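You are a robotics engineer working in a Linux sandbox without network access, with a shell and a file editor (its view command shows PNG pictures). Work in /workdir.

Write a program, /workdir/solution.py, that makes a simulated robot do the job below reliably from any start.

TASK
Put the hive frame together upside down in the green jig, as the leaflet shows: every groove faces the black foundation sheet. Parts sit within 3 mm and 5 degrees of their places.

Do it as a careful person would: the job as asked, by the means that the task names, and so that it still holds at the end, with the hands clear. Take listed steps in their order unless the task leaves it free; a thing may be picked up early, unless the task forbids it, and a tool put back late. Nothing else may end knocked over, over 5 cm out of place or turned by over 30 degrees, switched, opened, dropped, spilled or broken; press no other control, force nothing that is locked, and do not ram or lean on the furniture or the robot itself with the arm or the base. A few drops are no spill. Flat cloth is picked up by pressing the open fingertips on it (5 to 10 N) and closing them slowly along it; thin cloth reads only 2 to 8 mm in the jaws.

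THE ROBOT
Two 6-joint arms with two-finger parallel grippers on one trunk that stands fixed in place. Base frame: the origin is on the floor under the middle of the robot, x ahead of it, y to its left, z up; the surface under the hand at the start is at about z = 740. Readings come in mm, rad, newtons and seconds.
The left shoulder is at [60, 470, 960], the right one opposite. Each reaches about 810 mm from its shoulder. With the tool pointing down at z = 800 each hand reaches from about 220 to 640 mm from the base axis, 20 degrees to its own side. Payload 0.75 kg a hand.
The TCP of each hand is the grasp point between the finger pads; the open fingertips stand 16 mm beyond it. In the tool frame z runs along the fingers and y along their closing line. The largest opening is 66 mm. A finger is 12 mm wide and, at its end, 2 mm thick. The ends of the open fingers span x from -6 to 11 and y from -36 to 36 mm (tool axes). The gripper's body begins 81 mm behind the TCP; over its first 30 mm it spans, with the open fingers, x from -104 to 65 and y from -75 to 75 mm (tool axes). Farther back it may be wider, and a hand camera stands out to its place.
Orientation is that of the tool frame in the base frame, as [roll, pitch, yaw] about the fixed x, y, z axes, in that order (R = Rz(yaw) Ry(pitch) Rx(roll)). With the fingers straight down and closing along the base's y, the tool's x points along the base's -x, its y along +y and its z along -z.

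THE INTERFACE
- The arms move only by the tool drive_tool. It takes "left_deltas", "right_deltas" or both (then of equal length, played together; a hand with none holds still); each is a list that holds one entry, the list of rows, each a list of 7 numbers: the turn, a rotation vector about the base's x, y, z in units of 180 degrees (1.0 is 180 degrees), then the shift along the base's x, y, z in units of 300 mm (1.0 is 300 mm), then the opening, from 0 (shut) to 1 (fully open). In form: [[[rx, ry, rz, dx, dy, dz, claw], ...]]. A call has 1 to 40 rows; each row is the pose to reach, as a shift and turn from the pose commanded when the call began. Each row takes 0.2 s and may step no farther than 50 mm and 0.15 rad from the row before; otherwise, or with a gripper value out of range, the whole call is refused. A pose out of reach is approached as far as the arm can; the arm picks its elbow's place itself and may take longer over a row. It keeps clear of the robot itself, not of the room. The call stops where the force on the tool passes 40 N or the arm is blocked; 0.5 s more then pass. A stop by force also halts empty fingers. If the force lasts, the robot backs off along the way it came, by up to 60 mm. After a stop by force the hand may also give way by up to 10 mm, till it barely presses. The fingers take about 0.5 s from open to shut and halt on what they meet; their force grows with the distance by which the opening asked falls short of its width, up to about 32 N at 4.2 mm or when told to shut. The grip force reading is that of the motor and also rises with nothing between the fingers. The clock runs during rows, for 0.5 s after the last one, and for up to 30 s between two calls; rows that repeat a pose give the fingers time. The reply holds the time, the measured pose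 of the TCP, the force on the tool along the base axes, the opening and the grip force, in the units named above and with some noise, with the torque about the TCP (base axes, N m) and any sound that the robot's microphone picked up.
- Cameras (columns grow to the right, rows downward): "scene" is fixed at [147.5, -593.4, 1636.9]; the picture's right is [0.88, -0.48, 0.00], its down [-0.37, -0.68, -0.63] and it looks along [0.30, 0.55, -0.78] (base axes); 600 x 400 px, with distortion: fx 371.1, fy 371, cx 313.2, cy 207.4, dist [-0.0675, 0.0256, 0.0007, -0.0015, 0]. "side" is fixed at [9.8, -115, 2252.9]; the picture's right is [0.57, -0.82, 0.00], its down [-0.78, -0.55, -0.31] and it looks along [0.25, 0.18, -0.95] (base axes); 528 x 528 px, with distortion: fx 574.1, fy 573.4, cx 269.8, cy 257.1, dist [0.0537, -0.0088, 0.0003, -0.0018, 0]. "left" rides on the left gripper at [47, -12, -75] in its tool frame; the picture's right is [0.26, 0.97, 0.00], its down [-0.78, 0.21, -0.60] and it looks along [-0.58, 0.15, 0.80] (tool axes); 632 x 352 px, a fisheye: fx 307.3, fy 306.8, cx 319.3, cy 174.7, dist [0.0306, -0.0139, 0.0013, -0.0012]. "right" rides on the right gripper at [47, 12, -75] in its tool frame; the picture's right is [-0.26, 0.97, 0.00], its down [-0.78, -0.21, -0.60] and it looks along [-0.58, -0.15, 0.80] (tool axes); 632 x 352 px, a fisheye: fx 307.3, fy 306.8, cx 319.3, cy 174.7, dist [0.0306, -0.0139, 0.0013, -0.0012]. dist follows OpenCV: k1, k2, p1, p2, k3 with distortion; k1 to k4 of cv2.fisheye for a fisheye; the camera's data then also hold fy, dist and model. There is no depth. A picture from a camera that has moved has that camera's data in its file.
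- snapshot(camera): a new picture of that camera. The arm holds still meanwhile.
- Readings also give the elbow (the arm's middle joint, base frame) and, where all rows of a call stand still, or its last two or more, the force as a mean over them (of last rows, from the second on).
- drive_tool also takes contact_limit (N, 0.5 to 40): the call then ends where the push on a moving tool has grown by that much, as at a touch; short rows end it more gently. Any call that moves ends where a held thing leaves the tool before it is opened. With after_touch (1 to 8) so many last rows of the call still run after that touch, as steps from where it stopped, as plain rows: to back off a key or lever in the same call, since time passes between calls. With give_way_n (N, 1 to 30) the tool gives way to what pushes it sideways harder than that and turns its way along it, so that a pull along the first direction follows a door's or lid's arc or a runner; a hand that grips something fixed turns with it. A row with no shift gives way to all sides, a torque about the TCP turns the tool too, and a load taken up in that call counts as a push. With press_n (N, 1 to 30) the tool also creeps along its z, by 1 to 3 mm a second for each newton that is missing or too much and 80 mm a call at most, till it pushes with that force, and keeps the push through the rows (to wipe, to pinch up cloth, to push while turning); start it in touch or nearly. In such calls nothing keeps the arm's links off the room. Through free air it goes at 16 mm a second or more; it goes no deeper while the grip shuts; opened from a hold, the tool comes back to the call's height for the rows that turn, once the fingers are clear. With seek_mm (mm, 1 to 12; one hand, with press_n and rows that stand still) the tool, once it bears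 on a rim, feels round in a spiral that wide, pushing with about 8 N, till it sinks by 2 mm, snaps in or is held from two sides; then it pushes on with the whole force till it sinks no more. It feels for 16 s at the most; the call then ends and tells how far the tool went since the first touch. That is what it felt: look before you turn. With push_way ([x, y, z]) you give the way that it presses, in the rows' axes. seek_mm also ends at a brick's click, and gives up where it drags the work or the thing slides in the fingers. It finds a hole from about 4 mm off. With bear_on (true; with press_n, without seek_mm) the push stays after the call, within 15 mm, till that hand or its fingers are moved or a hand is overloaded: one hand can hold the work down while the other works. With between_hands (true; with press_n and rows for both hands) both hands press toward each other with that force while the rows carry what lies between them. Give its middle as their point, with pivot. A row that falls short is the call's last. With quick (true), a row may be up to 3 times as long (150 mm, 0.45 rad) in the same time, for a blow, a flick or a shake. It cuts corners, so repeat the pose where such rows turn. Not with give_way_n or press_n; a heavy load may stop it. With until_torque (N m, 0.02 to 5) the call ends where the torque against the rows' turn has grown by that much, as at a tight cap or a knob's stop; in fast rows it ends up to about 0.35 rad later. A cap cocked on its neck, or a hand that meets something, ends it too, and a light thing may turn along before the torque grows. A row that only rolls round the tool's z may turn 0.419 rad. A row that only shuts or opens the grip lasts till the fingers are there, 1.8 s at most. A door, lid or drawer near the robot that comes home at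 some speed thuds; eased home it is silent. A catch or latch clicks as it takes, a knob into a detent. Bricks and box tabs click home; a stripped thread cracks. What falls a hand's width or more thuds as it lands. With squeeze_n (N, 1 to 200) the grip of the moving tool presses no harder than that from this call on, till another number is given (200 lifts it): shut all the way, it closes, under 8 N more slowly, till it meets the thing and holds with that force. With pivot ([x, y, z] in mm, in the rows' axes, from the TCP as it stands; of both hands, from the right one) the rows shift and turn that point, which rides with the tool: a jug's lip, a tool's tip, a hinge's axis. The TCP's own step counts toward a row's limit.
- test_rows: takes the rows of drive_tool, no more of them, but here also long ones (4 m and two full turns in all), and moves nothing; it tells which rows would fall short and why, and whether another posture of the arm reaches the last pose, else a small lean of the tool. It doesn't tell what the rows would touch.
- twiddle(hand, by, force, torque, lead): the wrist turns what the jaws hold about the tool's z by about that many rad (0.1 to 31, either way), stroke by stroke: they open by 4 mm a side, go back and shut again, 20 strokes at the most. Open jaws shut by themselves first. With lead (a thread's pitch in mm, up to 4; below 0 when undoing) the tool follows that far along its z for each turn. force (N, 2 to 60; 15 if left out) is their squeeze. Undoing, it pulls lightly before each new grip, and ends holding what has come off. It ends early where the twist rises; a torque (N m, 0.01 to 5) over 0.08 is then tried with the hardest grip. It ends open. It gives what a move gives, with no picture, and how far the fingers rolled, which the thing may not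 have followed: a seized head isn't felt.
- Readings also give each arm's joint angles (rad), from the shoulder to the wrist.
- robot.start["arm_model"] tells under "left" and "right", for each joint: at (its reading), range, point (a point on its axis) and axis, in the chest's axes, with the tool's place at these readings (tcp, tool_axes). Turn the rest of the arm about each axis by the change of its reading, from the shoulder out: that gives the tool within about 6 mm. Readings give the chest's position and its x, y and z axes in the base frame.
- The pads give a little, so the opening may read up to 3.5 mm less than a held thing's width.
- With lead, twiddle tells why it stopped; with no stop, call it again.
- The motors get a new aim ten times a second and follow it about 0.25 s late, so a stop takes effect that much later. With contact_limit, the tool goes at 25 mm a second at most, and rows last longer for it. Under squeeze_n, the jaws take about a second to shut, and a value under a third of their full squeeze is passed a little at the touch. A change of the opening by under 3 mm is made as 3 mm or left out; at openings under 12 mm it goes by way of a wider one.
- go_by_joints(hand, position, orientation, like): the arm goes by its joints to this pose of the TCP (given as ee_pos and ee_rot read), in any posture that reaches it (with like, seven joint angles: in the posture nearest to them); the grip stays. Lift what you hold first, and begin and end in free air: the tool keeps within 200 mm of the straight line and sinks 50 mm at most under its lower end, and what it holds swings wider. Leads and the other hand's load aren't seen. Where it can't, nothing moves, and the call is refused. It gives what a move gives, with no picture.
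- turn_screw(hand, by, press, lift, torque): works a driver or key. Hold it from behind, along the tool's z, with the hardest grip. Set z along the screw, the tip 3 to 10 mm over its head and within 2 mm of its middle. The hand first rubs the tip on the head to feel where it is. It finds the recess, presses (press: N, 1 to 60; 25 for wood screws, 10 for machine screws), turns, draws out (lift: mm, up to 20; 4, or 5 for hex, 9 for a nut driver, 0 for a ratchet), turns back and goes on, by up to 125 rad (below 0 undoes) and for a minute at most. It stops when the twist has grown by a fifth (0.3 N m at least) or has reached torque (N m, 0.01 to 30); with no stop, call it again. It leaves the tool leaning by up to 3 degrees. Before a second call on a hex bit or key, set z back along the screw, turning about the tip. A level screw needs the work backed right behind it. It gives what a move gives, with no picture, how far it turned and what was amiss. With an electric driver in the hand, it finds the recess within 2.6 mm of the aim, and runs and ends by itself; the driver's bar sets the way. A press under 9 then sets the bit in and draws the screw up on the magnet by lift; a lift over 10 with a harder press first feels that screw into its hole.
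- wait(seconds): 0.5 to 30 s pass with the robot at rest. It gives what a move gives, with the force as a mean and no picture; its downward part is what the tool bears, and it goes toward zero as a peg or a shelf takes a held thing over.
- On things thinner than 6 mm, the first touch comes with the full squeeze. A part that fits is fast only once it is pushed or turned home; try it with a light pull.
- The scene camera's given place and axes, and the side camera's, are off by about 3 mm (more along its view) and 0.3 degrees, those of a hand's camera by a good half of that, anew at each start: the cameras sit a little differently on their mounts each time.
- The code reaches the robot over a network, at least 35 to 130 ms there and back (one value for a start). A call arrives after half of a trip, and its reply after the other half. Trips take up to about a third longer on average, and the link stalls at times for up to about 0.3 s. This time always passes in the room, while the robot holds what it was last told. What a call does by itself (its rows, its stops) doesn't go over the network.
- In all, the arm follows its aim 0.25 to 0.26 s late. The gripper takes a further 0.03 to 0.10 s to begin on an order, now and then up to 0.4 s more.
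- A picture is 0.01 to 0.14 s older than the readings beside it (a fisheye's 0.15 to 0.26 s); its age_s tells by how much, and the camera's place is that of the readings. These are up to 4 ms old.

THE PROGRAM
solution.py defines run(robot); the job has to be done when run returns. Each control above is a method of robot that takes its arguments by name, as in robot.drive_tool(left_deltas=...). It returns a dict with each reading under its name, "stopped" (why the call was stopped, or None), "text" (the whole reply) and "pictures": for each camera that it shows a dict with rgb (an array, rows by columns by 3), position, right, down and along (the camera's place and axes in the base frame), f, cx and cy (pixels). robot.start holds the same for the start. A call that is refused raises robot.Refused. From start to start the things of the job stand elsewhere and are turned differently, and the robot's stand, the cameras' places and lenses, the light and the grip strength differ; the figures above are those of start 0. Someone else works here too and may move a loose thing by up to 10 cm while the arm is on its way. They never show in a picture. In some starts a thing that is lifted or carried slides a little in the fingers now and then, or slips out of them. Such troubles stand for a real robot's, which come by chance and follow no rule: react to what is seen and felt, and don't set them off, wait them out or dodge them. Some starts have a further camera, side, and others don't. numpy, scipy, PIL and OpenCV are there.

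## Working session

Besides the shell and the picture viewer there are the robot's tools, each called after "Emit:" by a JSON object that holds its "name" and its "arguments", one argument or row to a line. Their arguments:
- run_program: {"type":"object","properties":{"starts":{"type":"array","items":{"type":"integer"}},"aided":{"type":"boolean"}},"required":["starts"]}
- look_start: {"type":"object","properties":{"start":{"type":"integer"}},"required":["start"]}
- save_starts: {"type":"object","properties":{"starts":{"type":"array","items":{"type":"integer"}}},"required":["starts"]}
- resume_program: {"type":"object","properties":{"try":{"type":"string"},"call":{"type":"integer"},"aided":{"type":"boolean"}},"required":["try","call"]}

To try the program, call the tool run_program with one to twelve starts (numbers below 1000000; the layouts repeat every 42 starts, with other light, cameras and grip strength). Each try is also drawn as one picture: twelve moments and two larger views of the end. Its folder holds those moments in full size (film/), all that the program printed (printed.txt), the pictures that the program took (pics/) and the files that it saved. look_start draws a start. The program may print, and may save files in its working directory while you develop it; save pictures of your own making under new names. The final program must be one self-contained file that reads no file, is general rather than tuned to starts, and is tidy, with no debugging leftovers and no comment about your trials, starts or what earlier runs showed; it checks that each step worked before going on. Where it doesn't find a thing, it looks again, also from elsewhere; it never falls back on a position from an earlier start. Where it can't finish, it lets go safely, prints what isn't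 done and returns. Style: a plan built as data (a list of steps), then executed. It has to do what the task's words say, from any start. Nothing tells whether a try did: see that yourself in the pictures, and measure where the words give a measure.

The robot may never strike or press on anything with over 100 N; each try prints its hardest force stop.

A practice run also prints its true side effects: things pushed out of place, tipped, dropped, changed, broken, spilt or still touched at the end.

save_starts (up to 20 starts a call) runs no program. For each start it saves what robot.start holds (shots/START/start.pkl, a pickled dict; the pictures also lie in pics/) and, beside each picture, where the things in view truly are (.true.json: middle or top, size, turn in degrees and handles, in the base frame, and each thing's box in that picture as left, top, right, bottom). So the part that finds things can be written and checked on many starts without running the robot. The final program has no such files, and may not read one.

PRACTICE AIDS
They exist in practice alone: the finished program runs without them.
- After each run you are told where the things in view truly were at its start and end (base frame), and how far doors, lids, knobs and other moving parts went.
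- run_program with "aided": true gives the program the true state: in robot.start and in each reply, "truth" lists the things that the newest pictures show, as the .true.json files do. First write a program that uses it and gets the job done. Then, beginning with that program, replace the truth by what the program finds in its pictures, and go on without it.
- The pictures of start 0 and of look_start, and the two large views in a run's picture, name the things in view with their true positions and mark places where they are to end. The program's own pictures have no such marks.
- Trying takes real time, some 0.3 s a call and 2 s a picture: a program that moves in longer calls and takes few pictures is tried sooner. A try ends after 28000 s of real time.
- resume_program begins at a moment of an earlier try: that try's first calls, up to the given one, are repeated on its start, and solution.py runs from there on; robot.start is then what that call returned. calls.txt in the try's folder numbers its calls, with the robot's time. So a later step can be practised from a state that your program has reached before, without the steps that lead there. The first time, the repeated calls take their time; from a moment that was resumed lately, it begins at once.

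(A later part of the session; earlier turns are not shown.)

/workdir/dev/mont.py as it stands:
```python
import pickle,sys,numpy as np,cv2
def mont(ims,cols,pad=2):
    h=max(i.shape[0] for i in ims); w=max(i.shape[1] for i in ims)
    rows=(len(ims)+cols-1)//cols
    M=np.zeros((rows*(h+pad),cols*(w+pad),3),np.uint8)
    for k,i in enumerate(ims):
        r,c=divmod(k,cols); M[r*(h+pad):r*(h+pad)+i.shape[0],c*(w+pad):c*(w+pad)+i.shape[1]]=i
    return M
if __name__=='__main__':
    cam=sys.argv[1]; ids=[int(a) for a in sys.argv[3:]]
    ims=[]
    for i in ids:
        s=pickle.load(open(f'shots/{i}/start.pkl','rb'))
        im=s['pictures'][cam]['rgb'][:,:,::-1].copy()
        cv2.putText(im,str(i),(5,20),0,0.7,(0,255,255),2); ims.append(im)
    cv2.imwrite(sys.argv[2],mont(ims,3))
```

Emit:
{"name": "run_program", "arguments": {
  "starts": [371,413,455,497,539,581,100,102,103,104,115,125],
  "aided": true
}}

```text
start 371: the program ran to its end; ended at 979 s after 398 calls; force stops 0; side effects: none; picture: runs/036_start371/film.png
truly, at the start (base frame, mm): frame top bar middle [534.0, -187.0, 769.0], turned -96.0 degrees; frame end bar middle [497.0, 424.0, 829.0], turned -55.0 degrees; frame end bar middle [555.0, 342.0, 829.0], turned -55.0 degrees; foundation sheet middle [579.0, 421.0, 820.0], turned -55.0 degrees; frame bottom bar middle [593.0, -193.0, 765.0], turned -96.0 degrees; queen cell cup middle [610.0, -595.0, 769.0], turned -90.0 degrees; cell bar middle [525.0, -810.0, 751.0], turned -90.0 degrees; queen cell cup middle [610.0, -545.0, 769.0], turned -90.0 degrees; queen cell cup middle [610.0, -495.0, 769.0], turned -90.0 degrees; cup rack middle [640.0, -545.0, 750.0], turned -90.0 degrees; queen cell cup middle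 [670.0, -570.0, 769.0], turned -90.0 degrees; queen cell cup middle [670.0, -520.0, 769.0], turned -90.0 degrees; frame parts rack middle [551.0, 400.0, 761.0], turned -55.0 degrees
truly, at the end (base frame, mm): frame top bar middle [640.0, 80.0, 764.0], turned -90.0 degrees; frame end bar middle [641.0, 179.0, 835.0], turned 0.0 degrees; frame end bar middle [640.0, -19.0, 835.0], turned 180.0 degrees; foundation sheet middle [637.0, 78.0, 850.0], turned 92.0 degrees; frame bottom bar middle [593.0, -193.0, 765.0], turned -96.0 degrees; frame parts rack middle [549.0, 398.0, 761.0], turned -57.0 degrees; queen cell cup middle [610.0, -495.0, 769.0], turned -90.0 degrees
[652 c275] Trying to slide in the sheet: the sheet has slid too far in the left hand.
[682 c284] Trying to slide in the sheet: the sheet was not seen in the left hand.
[693 c289] Trying to slide in the sheet: the sheet was not seen in the left hand.
[714 c295] Trying to slide in the sheet: the sheet was not seen in the left hand.
[947 c388] Trying to slide in the sheet: the sheet is not in its seat.
[955 c391] Trying to slide in the sheet: the sheet can't be gripped where it is.
[955 c392] Trying to slide in the sheet: the sheet can't be gripped where it is.
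[965 c396] Trying to slide in the sheet: the sheet can't be gripped where it is.
[979 c398] Not done: slide in the sheet; set the bottom bar on top; check the frame; take the hands away.

start 413: the program ran to its end; ended at 883 s after 396 calls; force stops 0; side effects: none; picture: runs/036_start413/film.png
truly, at the start (base frame, mm): frame top bar middle [534.0, -187.0, 769.0], turned -96.0 degrees; frame end bar middle [497.0, 424.0, 829.0], turned -55.0 degrees; frame end bar middle [555.0, 342.0, 829.0], turned -55.0 degrees; foundation sheet middle [579.0, 421.0, 820.0], turned -55.0 degrees; frame bottom bar middle [593.0, -193.0, 765.0], turned -96.0 degrees; bar rest middle [563.0, -190.0, 750.0], turned -96.0 degrees; frame parts rack middle [551.0, 400.0, 761.0], turned -55.0 degrees
truly, at the end (base frame, mm): frame top bar middle [641.0, 80.0, 764.0], turned -90.0 degrees; frame end bar middle [641.0, 178.0, 834.0], turned 0.0 degrees; frame end bar middle [641.0, -19.0, 835.0], turned -180.0 degrees; foundation sheet middle [641.0, 79.0, 837.0], turned -90.0 degrees; frame bottom bar middle [641.0, 79.0, 909.0], turned -90.0 degrees; frame parts rack middle [551.0, 400.0, 761.0], turned -55.0 degrees; queen cell cup middle [610.0, -495.0, 769.0], turned -90.0 degrees
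[883 c396] The frame is together.

start 455: the program ran to its end; ended at 877 s after 389 calls; force stops 0; side effects: none; picture: runs/036_start455/film.png
truly, at the start (base frame, mm): frame top bar middle [534.0, -187.0, 769.0], turned -96.0 degrees; frame end bar middle [497.0, 424.0, 829.0], turned -55.0 degrees; frame end bar middle [555.0, 342.0, 829.0], turned -55.0 degrees; foundation sheet middle [579.0, 421.0, 820.0], turned -55.0 degrees; frame bottom bar middle [593.0, -193.0, 765.0], turned -96.0 degrees; bar rest middle [563.0, -190.0, 750.0], turned -96.0 degrees
truly, at the end (base frame, mm): frame top bar middle [640.0, 80.0, 764.0], turned -90.0 degrees; frame end bar middle [641.0, 178.0, 834.0], turned 0.0 degrees; frame end bar middle [639.0, -18.0, 834.0], turned 180.0 degrees; foundation sheet middle [640.0, 79.0, 837.0], turned -90.0 degrees; frame bottom bar middle [640.0, 80.0, 909.0], turned -91.0 degrees; frame parts rack middle [551.0, 401.0, 761.0], turned -55.0 degrees; queen cell cup middle [610.0, -495.0, 769.0], turned -90.0 degrees
[877 c389] The frame is together.

start 497: the program ran to its end; ended at 884 s after 381 calls; force stops 0; side effects: none; picture: runs/036_start497/film.png
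truly, at the start (base frame, mm): frame top bar middle [534.0, -187.0, 769.0], turned -96.0 degrees; frame end bar middle [497.0, 424.0, 829.0], turned -55.0 degrees; frame end bar middle [555.0, 342.0, 829.0], turned -55.0 degrees; foundation sheet middle [579.0, 421.0, 820.0], turned -55.0 degrees; frame bottom bar middle [593.0, -193.0, 765.0], turned -96.0 degrees; frame parts rack middle [551.0, 400.0, 761.0], turned -55.0 degrees; bar rest middle [563.0, -190.0, 750.0], turned -96.0 degrees
truly, at the end (base frame, mm): frame top bar middle [641.0, 80.0, 764.0], turned -90.0 degrees; frame end bar middle [641.0, 179.0, 835.0], turned 0.0 degrees; frame end bar middle [641.0, -17.0, 834.0], turned 180.0 degrees; foundation sheet middle [641.0, 80.0, 837.0], turned -90.0 degrees; frame bottom bar middle [641.0, 80.0, 909.0], turned -90.0 degrees; frame parts rack middle [551.0, 401.0, 761.0], turned -55.0 degrees; queen cell cup middle [610.0, -495.0, 769.0], turned -90.0 degrees
[884 c381] The frame is together.

start 539: the program ran to its end; ended at 846 s after 381 calls; force stops 0; side effects: none; picture: runs/036_start539/film.png
truly, at the start (base frame, mm): frame top bar middle [534.0, -187.0, 769.0], turned -96.0 degrees; frame end bar middle [497.0, 424.0, 829.0], turned -55.0 degrees; frame end bar middle [555.0, 342.0, 829.0], turned -55.0 degrees; foundation sheet middle [579.0, 421.0, 820.0], turned -55.0 degrees; frame bottom bar middle [593.0, -193.0, 765.0], turned -96.0 degrees; bar rest middle [563.0, -190.0, 750.0], turned -96.0 degrees
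truly, at the end (base frame, mm): frame top bar middle [640.0, 80.0, 764.0], turned -90.0 degrees; frame end bar middle [640.0, 178.0, 835.0], turned 0.0 degrees; frame end bar middle [639.0, -18.0, 835.0], turned -180.0 degrees; foundation sheet middle [640.0, 79.0, 837.0], turned -90.0 degrees; frame bottom bar middle [640.0, 79.0, 909.0], turned -90.0 degrees; frame parts rack middle [551.0, 401.0, 761.0], turned -55.0 degrees; queen cell cup middle [610.0, -495.0, 769.0], turned -90.0 degrees
[846 c381] The frame is together.

start 581: the program ran to its end; ended at 898 s after 397 calls; force stops 0; side effects: none; picture: runs/036_start581/film.png
truly, at the start (base frame, mm): frame top bar middle [534.0, -187.0, 769.0], turned -96.0 degrees; frame end bar middle [497.0, 424.0, 829.0], turned -55.0 degrees; frame end bar middle [555.0, 342.0, 829.0], turned -55.0 degrees; foundation sheet middle [579.0, 421.0, 820.0], turned -55.0 degrees; frame bottom bar middle [593.0, -193.0, 765.0], turned -96.0 degrees; bar rest middle [563.0, -190.0, 750.0], turned -96.0 degrees
truly, at the end (base frame, mm): frame top bar middle [639.0, 80.0, 764.0], turned -90.0 degrees; frame end bar middle [639.0, 178.0, 835.0], turned 0.0 degrees; frame end bar middle [639.0, -18.0, 835.0], turned -180.0 degrees; foundation sheet middle [639.0, 80.0, 837.0], turned -90.0 degrees; frame bottom bar middle [639.0, 79.0, 909.0], turned -90.0 degrees; frame parts rack middle [551.0, 400.0, 761.0], turned -54.0 degrees; queen cell cup middle [610.0, -495.0, 769.0], turned -90.0 degrees; bar rest middle [563.0, -190.0, 750.0], turned -96.0 degrees
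[699 c313] Trying to slide in the sheet: the sheet was not seen in its seat.
[898 c397] The frame is together.

start 100: the program ran to its end; ended at 1010 s after 447 calls; force stops 0; side effects: none; picture: runs/036_start100/film.png
truly, at the start (base frame, mm): frame top bar middle [573.0, -282.0, 769.0], turned -122.0 degrees; frame end bar middle [504.0, 330.0, 829.0], turned -127.0 degrees; frame end bar middle [444.0, 249.0, 829.0], turned -127.0 degrees; foundation sheet middle [526.0, 251.0, 820.0], turned -127.0 degrees; frame bottom bar middle [624.0, -314.0, 765.0], turned -122.0 degrees; frame parts rack middle [498.0, 272.0, 761.0], turned -127.0 degrees; bar rest middle [599.0, -298.0, 750.0], turned -122.0 degrees
truly, at the end (base frame, mm): frame top bar middle [589.0, 30.0, 764.0], turned -90.0 degrees; frame end bar middle [589.0, 128.0, 835.0], turned 0.0 degrees; frame end bar middle [589.0, -68.0, 835.0], turned -180.0 degrees; foundation sheet middle [589.0, 30.0, 837.0], turned 90.0 degrees; frame bottom bar middle [590.0, 29.0, 909.0], turned -90.0 degrees; frame parts rack middle [498.0, 271.0, 761.0], turned -125.0 degrees; bar rest middle [599.0, -298.0, 750.0], turned -122.0 degrees; queen cell cup middle [560.0, -545.0, 769.0], turned -90.0 degrees
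[621 c278] Trying to slide in the sheet: the sheet left the left hand.
[1010 c447] The frame is together.

start 102: the program ran to its end; ended at 932 s after 400 calls; force stops 0; side effects: none; picture: runs/036_start102/film.png
truly, at the start (base frame, mm): frame top bar middle [475.0, -306.0, 769.0], turned -74.0 degrees; frame end bar middle [497.0, 412.0, 829.0], turned -94.0 degrees; frame end bar middle [490.0, 312.0, 829.0], turned -94.0 degrees; foundation sheet middle [558.0, 357.0, 820.0], turned -94.0 degrees; frame bottom bar middle [532.0, -290.0, 765.0], turned -74.0 degrees; bar rest middle [503.0, -298.0, 750.0], turned -74.0 degrees
truly, at the end (base frame, mm): frame top bar middle [591.0, 30.0, 764.0], turned -90.0 degrees; frame end bar middle [591.0, 128.0, 834.0], turned 0.0 degrees; frame end bar middle [591.0, -67.0, 834.0], turned -180.0 degrees; foundation sheet middle [591.0, 31.0, 837.0], turned -90.0 degrees; frame bottom bar middle [591.0, 30.0, 909.0], turned -90.0 degrees; frame parts rack middle [523.0, 360.0, 761.0], turned -94.0 degrees; bar rest middle [503.0, -298.0, 750.0], turned -74.0 degrees; queen cell cup middle [560.0, -545.0, 769.0], turned -90.0 degrees
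[932 c400] The frame is together.

start 103: the program ran to its end; ended at 873 s after 365 calls; force stops 0; side effects: none; picture: runs/036_start103/film.png
truly, at the start (base frame, mm): frame top bar middle [487.0, -372.0, 769.0], turned -59.0 degrees; frame end bar middle [495.0, 322.0, 829.0], turned -89.0 degrees; frame end bar middle [497.0, 222.0, 829.0], turned -89.0 degrees; foundation sheet middle [561.0, 273.0, 820.0], turned -89.0 degrees; frame bottom bar middle [539.0, -341.0, 765.0], turned -59.0 degrees; frame parts rack middle [526.0, 272.0, 761.0], turned -89.0 degrees; bar rest middle [513.0, -356.0, 750.0], turned -59.0 degrees; hive frame leaflet middle [799.0, -118.0, 873.0], turned -85.0 degrees
truly, at the end (base frame, mm): frame top bar middle [590.0, -20.0, 764.0], turned 90.0 degrees; frame end bar middle [590.0, 78.0, 835.0], turned 0.0 degrees; frame end bar middle [591.0, -118.0, 834.0], turned -180.0 degrees; foundation sheet middle [590.0, -20.0, 837.0], turned -90.0 degrees; frame bottom bar middle [591.0, -19.0, 909.0], turned 90.0 degrees; bar rest middle [513.0, -356.0, 750.0], turned -59.0 degrees; frame parts rack middle [526.0, 272.0, 761.0], turned -89.0 degrees
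[873 c365] The frame is together.

start 104: the program ran to its end; ended at 867 s after 380 calls; force stops 0; side effects: none; picture: runs/036_start104/film.png
truly, at the start (base frame, mm): frame top bar middle [572.0, -408.0, 769.0], turned -69.0 degrees; frame end bar middle [507.0, 314.0, 829.0], turned -88.0 degrees; frame end bar middle [510.0, 214.0, 829.0], turned -88.0 degrees; foundation sheet middle [574.0, 266.0, 820.0], turned -88.0 degrees; frame bottom bar middle [628.0, -387.0, 765.0], turned -69.0 degrees
truly, at the end (base frame, mm): frame top bar middle [591.0, -70.0, 764.0], turned 90.0 degrees; frame end bar middle [591.0, 28.0, 834.0], turned 0.0 degrees; frame end bar middle [590.0, -169.0, 835.0], turned 180.0 degrees; foundation sheet middle [591.0, -71.0, 837.0], turned -90.0 degrees; frame bottom bar middle [591.0, -70.0, 909.0], turned 90.0 degrees; frame parts rack middle [539.0, 265.0, 761.0], turned -88.0 degrees; bar rest middle [600.0, -397.0, 750.0], turned -69.0 degrees
[867 c380] The frame is together.

start 115: the program ran to its end; ended at 919 s after 405 calls; force stops 0; side effects: none; picture: runs/036_start115/film.png
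truly, at the start (base frame, mm): frame top bar middle [489.0, -239.0, 769.0], turned -70.0 degrees; frame end bar middle [523.0, 359.0, 829.0], turned -126.0 degrees; frame end bar middle [465.0, 278.0, 829.0], turned -126.0 degrees; foundation sheet middle [547.0, 280.0, 820.0], turned -126.0 degrees; frame bottom bar middle [546.0, -219.0, 765.0], turned -70.0 degrees; bar rest middle [518.0, -229.0, 750.0], turned -70.0 degrees
truly, at the end (base frame, mm): frame top bar middle [591.0, 30.0, 764.0], turned -90.0 degrees; frame end bar middle [591.0, 128.0, 834.0], turned 0.0 degrees; frame end bar middle [591.0, -68.0, 834.0], turned 180.0 degrees; foundation sheet middle [591.0, 29.0, 837.0], turned 90.0 degrees; frame bottom bar middle [591.0, 30.0, 909.0], turned -90.0 degrees; frame parts rack middle [519.0, 301.0, 761.0], turned -126.0 degrees; bar rest middle [518.0, -229.0, 750.0], turned -70.0 degrees; queen cell cup middle [560.0, -545.0, 769.0], turned -90.0 degrees
[919 c405] The frame is together.

start 125: the program ran to its end; ended at 809 s after 350 calls; force stops 0; side effects: none; picture: runs/036_start125/film.png
truly, at the start (base frame, mm): frame top bar middle [473.0, -287.0, 769.0], turned -98.0 degrees; frame end bar middle [507.0, 293.0, 829.0], turned -84.0 degrees; frame end bar middle [517.0, 194.0, 829.0], turned -84.0 degrees; foundation sheet middle [577.0, 250.0, 820.0], turned -84.0 degrees; frame bottom bar middle [532.0, -295.0, 765.0], turned -98.0 degrees; bar rest middle [503.0, -291.0, 750.0], turned -98.0 degrees
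truly, at the end (base frame, mm): frame top bar middle [591.0, -20.0, 764.0], turned -90.0 degrees; frame end bar middle [591.0, 78.0, 835.0], turned 0.0 degrees; frame end bar middle [591.0, -119.0, 834.0], turned -180.0 degrees; foundation sheet middle [591.0, -19.0, 837.0], turned -90.0 degrees; frame bottom bar middle [591.0, -20.0, 909.0], turned -90.0 degrees; bar rest middle [503.0, -291.0, 750.0], turned -98.0 degrees; frame parts rack middle [542.0, 246.0, 761.0], turned -84.0 degrees
[809 c350] The frame is together.
```

```bash
cd /workdir; awk '/locate sheet/{f=1} f' runs/036_start371/trace.txt | grep -vE "^END| jig: | top bar: |(watch|inspect|grip|lower|is_seated|find_group) ->.*True|-> None" | sed -E 's/ +/ /g' | cut -c1-210 | grep -vE "end bar [AB]: True|rack: " | sed -n 1,150p
```

```text
[ 576.3 c245] locate sheet
[ 576.3 c245] inspect left sheet
[ 584.2 c247] #65 left sheet: True n203 m0.89 f0.81 s0 moved [ 0.3 -0.1 -0.1] g1.0
[ 584.2 c247] choose_grasp sheet
[ 584.2 c247] choose_grasp -> (left, G(p=[-90. -0. 111.] z=[1. 0. 0.] x=[ 0. 0. -1.] w=3.0 c=1.08)) (2.2s cpu)
[ 584.2 c247] close_in left sheet G(p=[-90. -0. 111.] z=[1. 0. 0.] x=[ 0. 0. -1.] w=3.0 c=1.08) 0.0
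[ 593.8 c249] #66 left sheet: None n88 m0.62 f0.57 s0 moved [0. 0. 0.] g1.0
[ 612.3 c259] creep left True q3 1.82 turn [-0.2 -0.4 -0.3] (-25.0 37.4 -0) (-22.3 32.5 -0) (-18.4 28.1 1) (-15.0 23.2 1) (-11.9 18.1 1) (-8.8 13.0 1) (-5.4 8.0 1) (-2.3 3.4 -0) (0.4 -0.6 1)
[ 612.3 c259] grip left sheet 3.0 0.0
[ 616.4 c262] lift_clear left sheet
[ 616.4 c262] inspect right sheet
[ 618.2 c263] inspect -> False (0.1s cpu)
[ 618.2 c263] back_off left
[ 622.1 c264] choose_hand_over left sheet 4.6
[ 622.1 c264] put left sheet Way(c=4.61 s=3 roll=0.00 drop=90)
[ 627.0 c266] watch right sheet 0.5 4
[ 632.5 c268] #69 right end bar A: None n36 m0.00 f0.33 s0 | n36 m0.17 f0.59 s8 moved [0. 0. 0.] g10.0
[ 632.5 c268] #69 right sheet: True n187 m0.04 f0.68 s0 | n181 m0.03 f0.69 s0 | n162 m0.92 f0.80 s27 moved [-49.3 -36.2 59.6] g1.0
[ 636.3 c270] #70 right end bar A: None n55 m0.17 f0.80 s0 | n69 m0.35 f0.81 s6 moved [0. 0. 0.] g10.0
[ 636.3 c270] #70 right sheet: True n149 m0.52 f0.94 s2 | n159 m0.94 f0.98 s15 moved [ 1.7 12.2 -0.5] g1.0
[ 639.8 c272] #71 right end bar A: None n57 m0.23 f0.73 s0 | n87 m0.24 f0.76 s2 moved [0. 0. 0.] g10.0
[ 639.8 c272] #71 right sheet: True n100 m0.68 f0.84 s0 | n98 m0.86 f0.97 s0 moved [-0.1 -0.2 2.2] g1.0
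[ 652.5 c275] #72 right sheet: True n161 m0.96 f0.99 s3 moved [ 1.3 -0.5 -1.3] g1.0
Trying to slide in the sheet: the sheet has slid too far in the left hand.
[ 652.5 c275] lift_clear left sheet
[ 652.5 c275] inspect right sheet
[ 655.8 c277] #73 right sheet: True n179 m0.95 f0.97 s1 moved [-0.1 -0.4 0.2] g1.0
[ 658.4 c278] choose_hand_over left sheet inf
[ 658.4 c278] choose_hand_over -> (G(p=[ -1. -0. 130.] z=[ 0.3 0. -0.9] x=[-0.9 0. -0.3] w=3.0 c=0.45), T[290.4 2.8 939.5]) (1.6s cpu)
[ 658.4 c278] hand_over left sheet G(p=[ -1. -0. 130.] z=[ 0.3 0. -0.9] x=[-0.9 0. -0.3] w=3.0 c=0.45) T[290.4 2.8 939.5]
[ 658.4 c278] park right
[ 671.7 c280] inspect right sheet
[ 679.3 c282] #74 right sheet: None n259 m0.46 f0.82 s5 | n254 m0.47 f0.82 s3 | n246 m0.21 f0.82 s0 | n223 m0.05 f0.81 s1 moved [0. 0. 0.] g1.0
[ 682.1 c284] #75 right sheet: False n219 m0.28 f0.83 s0 | n215 m0.30 f0.84 s0 | n215 m0.31 f0.84 s0 | n199 m0.09 f0.83 s2 moved [0. 0. 0.] g1.0
[ 682.1 c284] inspect -> False (1.8s cpu)
Trying to slide in the sheet: the sheet was not seen in the left hand.
[ 682.1 c284] lift_clear left sheet
[ 682.1 c284] inspect right sheet
[ 682.1 c285] #76 right sheet: False n219 m0.28 f0.84 s0 | n220 m0.29 f0.84 s0 | n215 m0.19 f0.84 s0 | n192 m0.04 f0.80 s3 moved [0. 0. 0.] g1.0
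[ 682.1 c285] inspect -> False (1.0s cpu)
[ 682.1 c285] back_off left
[ 686.7 c286] choose_hand_over left sheet inf
[ 686.7 c286] choose_hand_over -> (G(p=[ -1. -0. 130.] z=[ 0.6 0. -0.8] x=[0.8 0. 0.6] w=3.0 c=0.39), T[283. 37.9 949. ]) (1.5s cpu)
[ 686.7 c286] hand_over left sheet G(p=[ -1. -0. 130.] z=[ 0.6 0. -0.8] x=[0.8 0. 0.6] w=3.0 c=0.39) T[283. 37.9 949. ]
[ 690.3 c287] inspect right sheet
[ 692.9 c289] #77 right sheet: False n146 m0.10 f0.84 s1 | n146 m0.09 f0.83 s1 | n146 m0.11 f0.84 s0 | n67 m0.03 f0.75 s5 moved [0. 0. 0.] g1.0
[ 692.9 c289] inspect -> False (0.8s cpu)
Trying to slide in the sheet: the sheet was not seen in the left hand.
[ 692.9 c289] lift_clear left sheet
[ 692.9 c289] inspect right sheet
[ 692.9 c290] #78 right sheet: False n146 m0.11 f0.85 s0 | n146 m0.11 f0.85 s0 | n146 m0.35 f0.85 s1 | n72 m0.04 f0.81 s11 moved [0. 0. 0.] g1.0
[ 692.9 c290] inspect -> False (0.8s cpu)
[ 692.9 c290] back_off left
[ 696.5 c291] choose_hand_over left sheet inf
[ 696.5 c291] choose_hand_over -> (G(p=[-1. -0. 11.] z=[0.6 0. 0.8] x=[ 0.8 0. -0.6] w=3.0 c=0.41), T[ 395.3 -30.3 1009.6]) (1.5s cpu)
[ 696.5 c291] hand_over left sheet G(p=[-1. -0. 11.] z=[0.6 0. 0.8] x=[ 0.8 0. -0.6] w=3.0 c=0.41) T[ 395.3 -30.3 1009.6]
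[ 702.8 c292] inspect right sheet
[ 713.8 c295] #79 right sheet: False n207 m0.31 f0.80 s1 | n202 m0.33 f0.80 s1 | n204 m0.32 f0.80 s0 | n248 m0.33 f0.80 s0 moved [0. 0. 0.] g1.0
[ 713.8 c295] inspect -> False (0.9s cpu)
Trying to slide in the sheet: the sheet was not seen in the left hand.
[ 713.8 c295] lift_clear left sheet
[ 713.8 c295] inspect right sheet
[ 713.8 c296] #80 right sheet: False n207 m0.32 f0.81 s1 | n205 m0.33 f0.81 s1 | n206 m0.33 f0.80 s0 | n201 m0.33 f0.80 s0 moved [0. 0. 0.] g1.0
[ 713.8 c296] inspect -> False (0.8s cpu)
[ 713.8 c296] back_off left
[ 718.3 c297] choose_hand_over left sheet inf
[ 718.3 c297] choose_hand_over -> (G(p=[-22. -0. 130.] z=[ 0. 0. -1.] x=[1. 0. 0.] w=3.0 c=0.46), T[348.4 117.8 964. ]) (1.5s cpu)
[ 718.3 c297] hand_over left sheet G(p=[-22. -0. 130.] z=[ 0. 0. -1.] x=[1. 0. 0.] w=3.0 c=0.46) T[348.4 117.8 964. ]
[ 722.7 c298] inspect right sheet
[ 733.6 c301] #81 right sheet: True n232 m0.43 f0.85 s0 | n217 m0.41 f0.87 s8 | n221 m0.46 f0.87 s4 | n225 m0.99 f0.98 s6 moved [ 3. -9.9 9.8] g1.0
[ 733.6 c301] close_in right sheet G(p=[-22. -0. 130.] z=[ 0. 0. -1.] x=[1. 0. 0.] w=3.0 c=0.46)
[ 746.5 c304] #82 right sheet: True n126 m0.93 f0.95 s2 moved [-0.4 -0.1 -0.1] g1.0
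[ 766.2 c314] creep right True q3 1.27 turn [ 0.3 -0.5 -0. ] (14.0 -37.4 21) (12.4 -33.2 17) (10.4 -27.6 17) (8.5 -24.2 11) (7.8 -18.0 12) (5.1 -13.2 9) (3.2 -9.4 4) (2.1 -3.1 2) (0.7 0.0 1)
[ 766.2 c314] grip right sheet 3.0 0
[ 767.9 c315] let_go left 2.8
[ 771.7 c317] choose_hand_over right sheet inf
[ 771.7 c317] choose_hand_over -> (G(p=[-84. -0. 128.] z=[1. 0. 0.] x=[ 0. 0. -1.] w=3.0 c=3.82), T[370. 131.4 893.8]) (1.0s cpu)
[ 771.7 c317] hand_over right sheet G(p=[-84. -0. 128.] z=[1. 0. 0.] x=[ 0. 0. -1.] w=3.0 c=3.82) T[370. 131.4 893.8]
[ 783.2 c319] inspect left sheet
[ 791.5 c322] #83 left sheet: True n205 m0.95 f1.00 s2 moved [ 1.3 0.2 -2.4] g1.0
[ 791.5 c322] close_in left sheet G(p=[-84. -0. 128.] z=[1. 0. 0.] x=[ 0. 0. -1.] w=3.0 c=3.82)
[ 797.2 c324] #84 left sheet: True n46 m0.87 f0.98 s0 moved [-0.3 0.1 -0.2] g1.0
[ 816.8 c334] creep left True q3 1.04 turn [-0.1 0.1 0.2] (8.8 21.9 36) (6.0 18.6 33) (5.0 15.9 30) (4.6 14.3 23) (3.1 10.0 21) (2.8 8.5 16) (1.6 6.2 11) (0.7 3.4 6) (0.3 0.4 0)
[ 816.8 c334] grip left sheet 3.0 0
[ 818.4 c335] let_go right 2.8
[ 822.5 c337] choose_hand_over left sheet 2.7
[ 822.5 c337] put left sheet Way(c=2.68 s=3 roll=0.00 drop=50)
[ 830.8 c339] watch right sheet 0.5 4
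[ 838.7 c342] #86 right end bar A: False n68 m0.27 f0.69 s1 | n76 m0.58 f0.67 s2 moved [0. 0. 0.] g10.0
[ 838.7 c342] #86 right sheet: True n177 m0.94 f1.00 s2 moved [ 0.3 -0.7 1.2] g1.0
[ 844.7 c344] #87 right sheet: True n103 m0.98 f0.93 s1 moved [0.3 0.3 0.2] g1.0
[ 849.1 c346] #88 right sheet: True n171 m0.96 f0.99 s0 moved [-0.1 -0. -0. ] g1.0
[ 849.1 c346] lower left sheet Way(c=2.27 s=0 roll=0.00 drop=50)
[ 860.3 c351] creep left True q3 0.84 turn [ 0.1 -0.5 -0. ] (-0.4 1.2 16) (0.2 -0.0 13) (0.4 -0.1 8) (0.4 0.5 4) (0.2 0.1 -1)
[ 860.3 c353] #90 right sheet: True n172 m0.97 f1.00 s2 moved [ 0.4 -0.6 -0.4] g1.0
[ 897.4 c371] creep left True q3 0.80 turn [ 0.3 -0.1 -0. ] (0.0 0.3 79) (0.2 0.2 72) (0.4 0.3 67) (-0.4 0.6 59) (-0.1 0.1 53) (-0.3 -0.3 48) (-0.1 -0.2 43) (-0.3 0.1 36) (-0.7 0.2 29) (-0.2 0.3 24) (-0.7 0.1 1
[ 897.4 c372] #91 left end bar A: None n29 m0.21 f0.59 s2 | n29 m0.24 f0.59 s1 moved [0. 0. 0.] g10.0
[ 897.4 c372] watch right sheet 1.0 2
[ 909.6 c375] #92 right sheet: True n146 m0.86 f0.89 s1 moved [ 0.3 0.2 -0.4] g1.0
[ 923.6 c378] #93 right sheet: None n69 m0.63 f0.59 s2 moved [0. 0. 0.] g1.0
[ 923.6 c378] height sheet
[ 923.6 c378] height -> 45.8 (0.0s cpu)
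[ 923.6 c378] height sheet
[ 923.6 c378] height -> 45.8 (0.0s cpu)
[ 923.6 c378] let_go left 2.8
[ 928.0 c381] watch right sheet 0.5 3
[ 931.4 c383] #95 right end bar A: None n93 m0.51 f0.53 s2 | n98 m0.48 f0.48 s1 moved [0. 0. 0.] g10.0
[ 931.4 c383] #95 right sheet: True n103 m0.89 f0.97 s4 moved [ 5.9 -1.4 -0.7] g1.0
[ 934.7 c385] #96 right sheet: True n143 m0.66 f0.74 s17 | n123 m0.59 f0.70 s4 | n95 m0.80 f0.84 s0 moved [-5.2 2. -2.3] g1.0
[ 946.8 c388] #97 right sheet: True n172 m0.86 f0.93 s6 moved [-2.3 -2.3 -7.6] g1.0
[ 946.8 c388] seated? sheet False [-3.1 -1.7 11.7] 1.4 deg
Trying to slide in the sheet: the sheet is not in its seat.
[ 946.8 c388] locate sheet
[ 946.8 c388] inspect left sheet
[ 954.9 c391] #98 left sheet: True n162 m0.64 f0.70 s1 | n164 m0.67 f0.72 s1 | n162 m0.67 f0.71 s0 moved [-0.2 0.3 0.1] g1.0
[ 954.9 c391] seated? sheet False [-2.8 -1.6 11.5] 1.4 deg
[ 954.9 c391] choose_grasp sheet
Trying to slide in the sheet: the sheet can't be gripped where it is.
[ 954.9 c391] locate sheet
[ 954.9 c391] inspect left sheet
[ 954.9 c392] #99 left sheet: True n163 m0.63 f0.70 s0 | n162 m0.66 f0.70 s1 | n159 m0.68 f0.71 s0 moved [ 0.4 2.2 -1.6] g1.0
[ 954.9 c392] seated? sheet False [-2.8 1.1 12. ] 1.4 deg
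[ 954.9 c392] choose_grasp sheet
Trying to slide in the sheet: the sheet can't be gripped where it is.
[ 954.9 c392] locate sheet
[ 954.9 c392] inspect left sheet
[ 962.2 c394] #100 left sheet: None n156 m0.40 f0.45 s1 moved [0. 0. 0.] g1.0
[ 964.7 c396] #101 left sheet: True n180 m0.57 f0.72 s1 moved [-0.2 0.3 -0.3] g1.0
[ 964.7 c396] seated? sheet False [-2.8 1.6 12.1] 1.6 deg
[ 964.7 c396] choose_grasp sheet
Trying to slide in the sheet: the sheet can't be gripped where it is.
[ 964.7 c396] give_up
[ 964.7 c396] park left
[ 971.6 c397] park right
Not done: slide in the sheet; set the bottom bar on top; check the frame; take the hands away.
```

View /workdir/runs/036_start371/film.png

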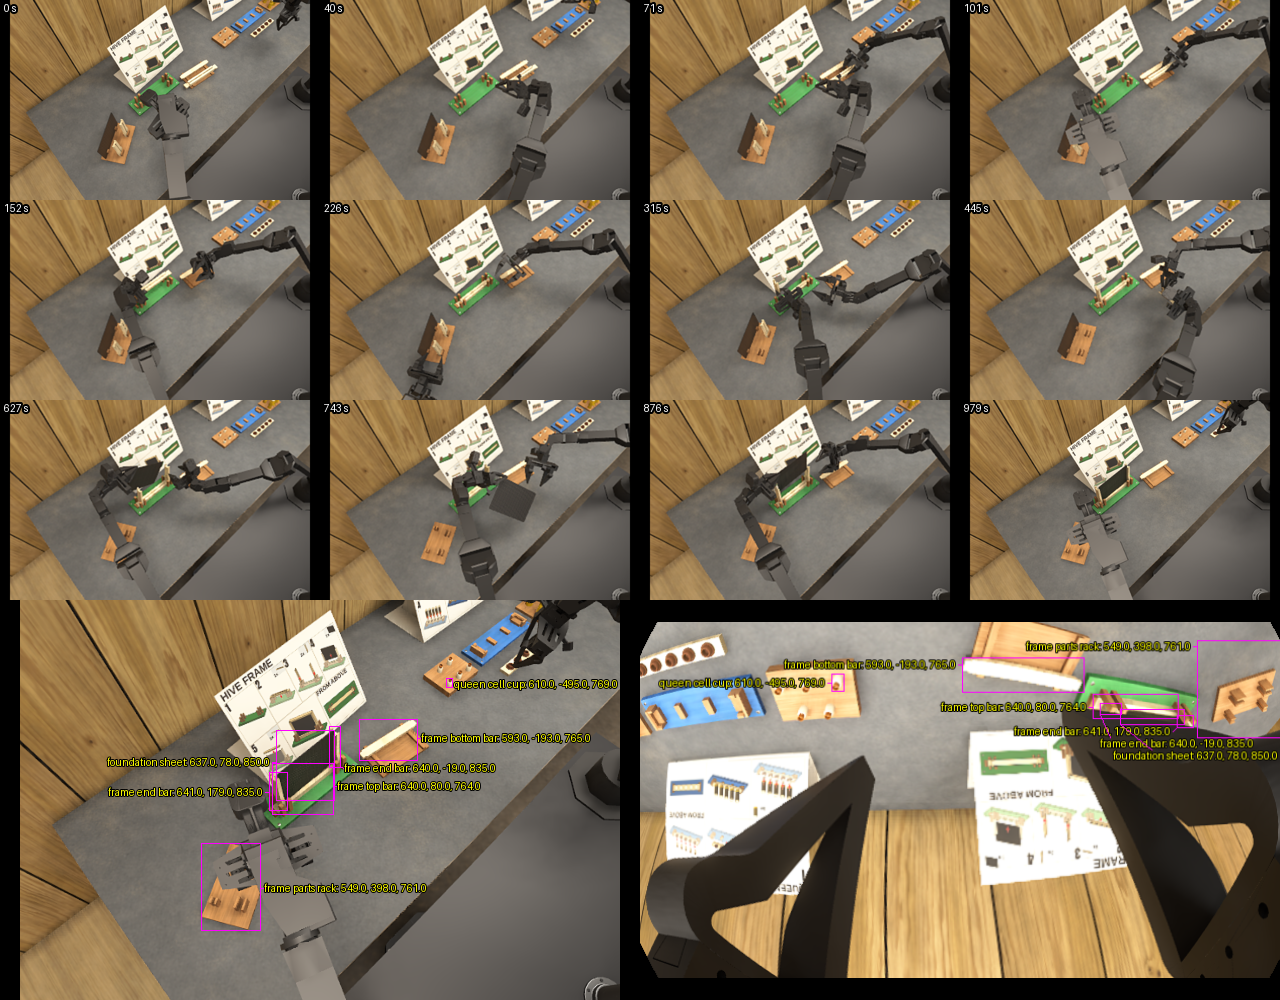

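```bash
cd /workdir; python3 dev/ov.py 36_371 a.png 1.25 2 69 86 88 90 91 92 93 97; grep -E "#(8[5-9]|9[0-7]) " runs/036_start371/trace.txt | grep "end bar" | sed -E 's/ +/ /g' | cut -c1-150
```

```text
[ 838.7 c342] #86 right end bar A: False n68 m0.27 f0.69 s1 | n76 m0.58 f0.67 s2 moved [0. 0. 0.] g10.0
[ 838.7 c342] #86 right end bar B: True n53 m0.86 f1.00 s1 moved [ 0.1 -0.2 0.1] g12.0
[ 844.7 c344] #87 right end bar A: True n131 m0.15 f0.89 s3 | n141 m0.76 f1.00 s10 moved [-5.2 1.3 -1.2] g10.0
[ 844.7 c344] #87 right end bar B: True n72 m0.82 f1.00 s1 moved [ 0.1 -0.2 -0. ] g12.0
[ 849.1 c346] #88 right end bar A: True n102 m0.89 f1.00 s4 moved [ 1. 2.1 -2.1] g10.0
[ 849.1 c346] #88 right end bar B: True n89 m0.78 f1.00 s1 moved [ 0.1 -0. -0. ] g12.0
[ 860.3 c353] #90 right end bar A: True n96 m0.88 f1.00 s1 moved [ 0.2 0.3 -0.2] g10.0
[ 860.3 c353] #90 right end bar B: True n87 m0.83 f1.00 s0 moved [ 0. -0. -0.] g12.0
[ 897.4 c372] #91 left end bar A: None n29 m0.21 f0.59 s2 | n29 m0.24 f0.59 s1 moved [0. 0. 0.] g10.0
[ 909.6 c375] #92 right end bar A: True n74 m0.19 f0.55 s1 | n47 m0.80 f0.99 s8 moved [4.4 2.6 1.6] g10.0
[ 909.6 c375] #92 right end bar B: True n89 m0.94 f1.00 s1 moved [ 0.2 0.5 -0.2] g12.0
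[ 923.6 c378] #93 right end bar A: True n59 m0.51 f1.00 s6 | n59 m0.74 f1.00 s3 moved [ 4.7 -2. 2.1] g10.0
[ 923.6 c378] #93 right end bar B: True n90 m0.88 f1.00 s1 moved [ 0.4 -0.1 -0.1] g12.0
[ 928.0 c381] #94 left end bar A: True n29 m0.60 f1.00 s3 | n30 m0.61 f1.00 s1 moved [ 1.9 0.5 -1.4] g10.0
[ 931.4 c383] #95 right end bar A: None n93 m0.51 f0.53 s2 | n98 m0.48 f0.48 s1 moved [0. 0. 0.] g10.0
[ 931.4 c383] #95 right end bar B: True n109 m0.79 f0.95 s1 moved [ 0. 0.2 -0.1] g12.0
[ 934.7 c385] #96 right end bar A: True n73 m0.68 f0.80 s1 | n77 m0.73 f0.80 s1 moved [-0.6 -0.4 0.2] g10.0
[ 934.7 c385] #96 right end bar B: True n89 m0.88 f1.00 s0 moved [-0. 0. -0.1] g12.0
[ 946.8 c388] #97 right end bar A: True n76 m0.69 f0.85 s2 | n83 m0.59 f0.75 s1 moved [-1.4 -0.4 0.7] g10.0
[ 946.8 c388] #97 right end bar B: True n39 m0.65 f0.99 s0 | n31 m0.59 f0.97 s0 moved [0. 0.1 0. ] g12.0
```

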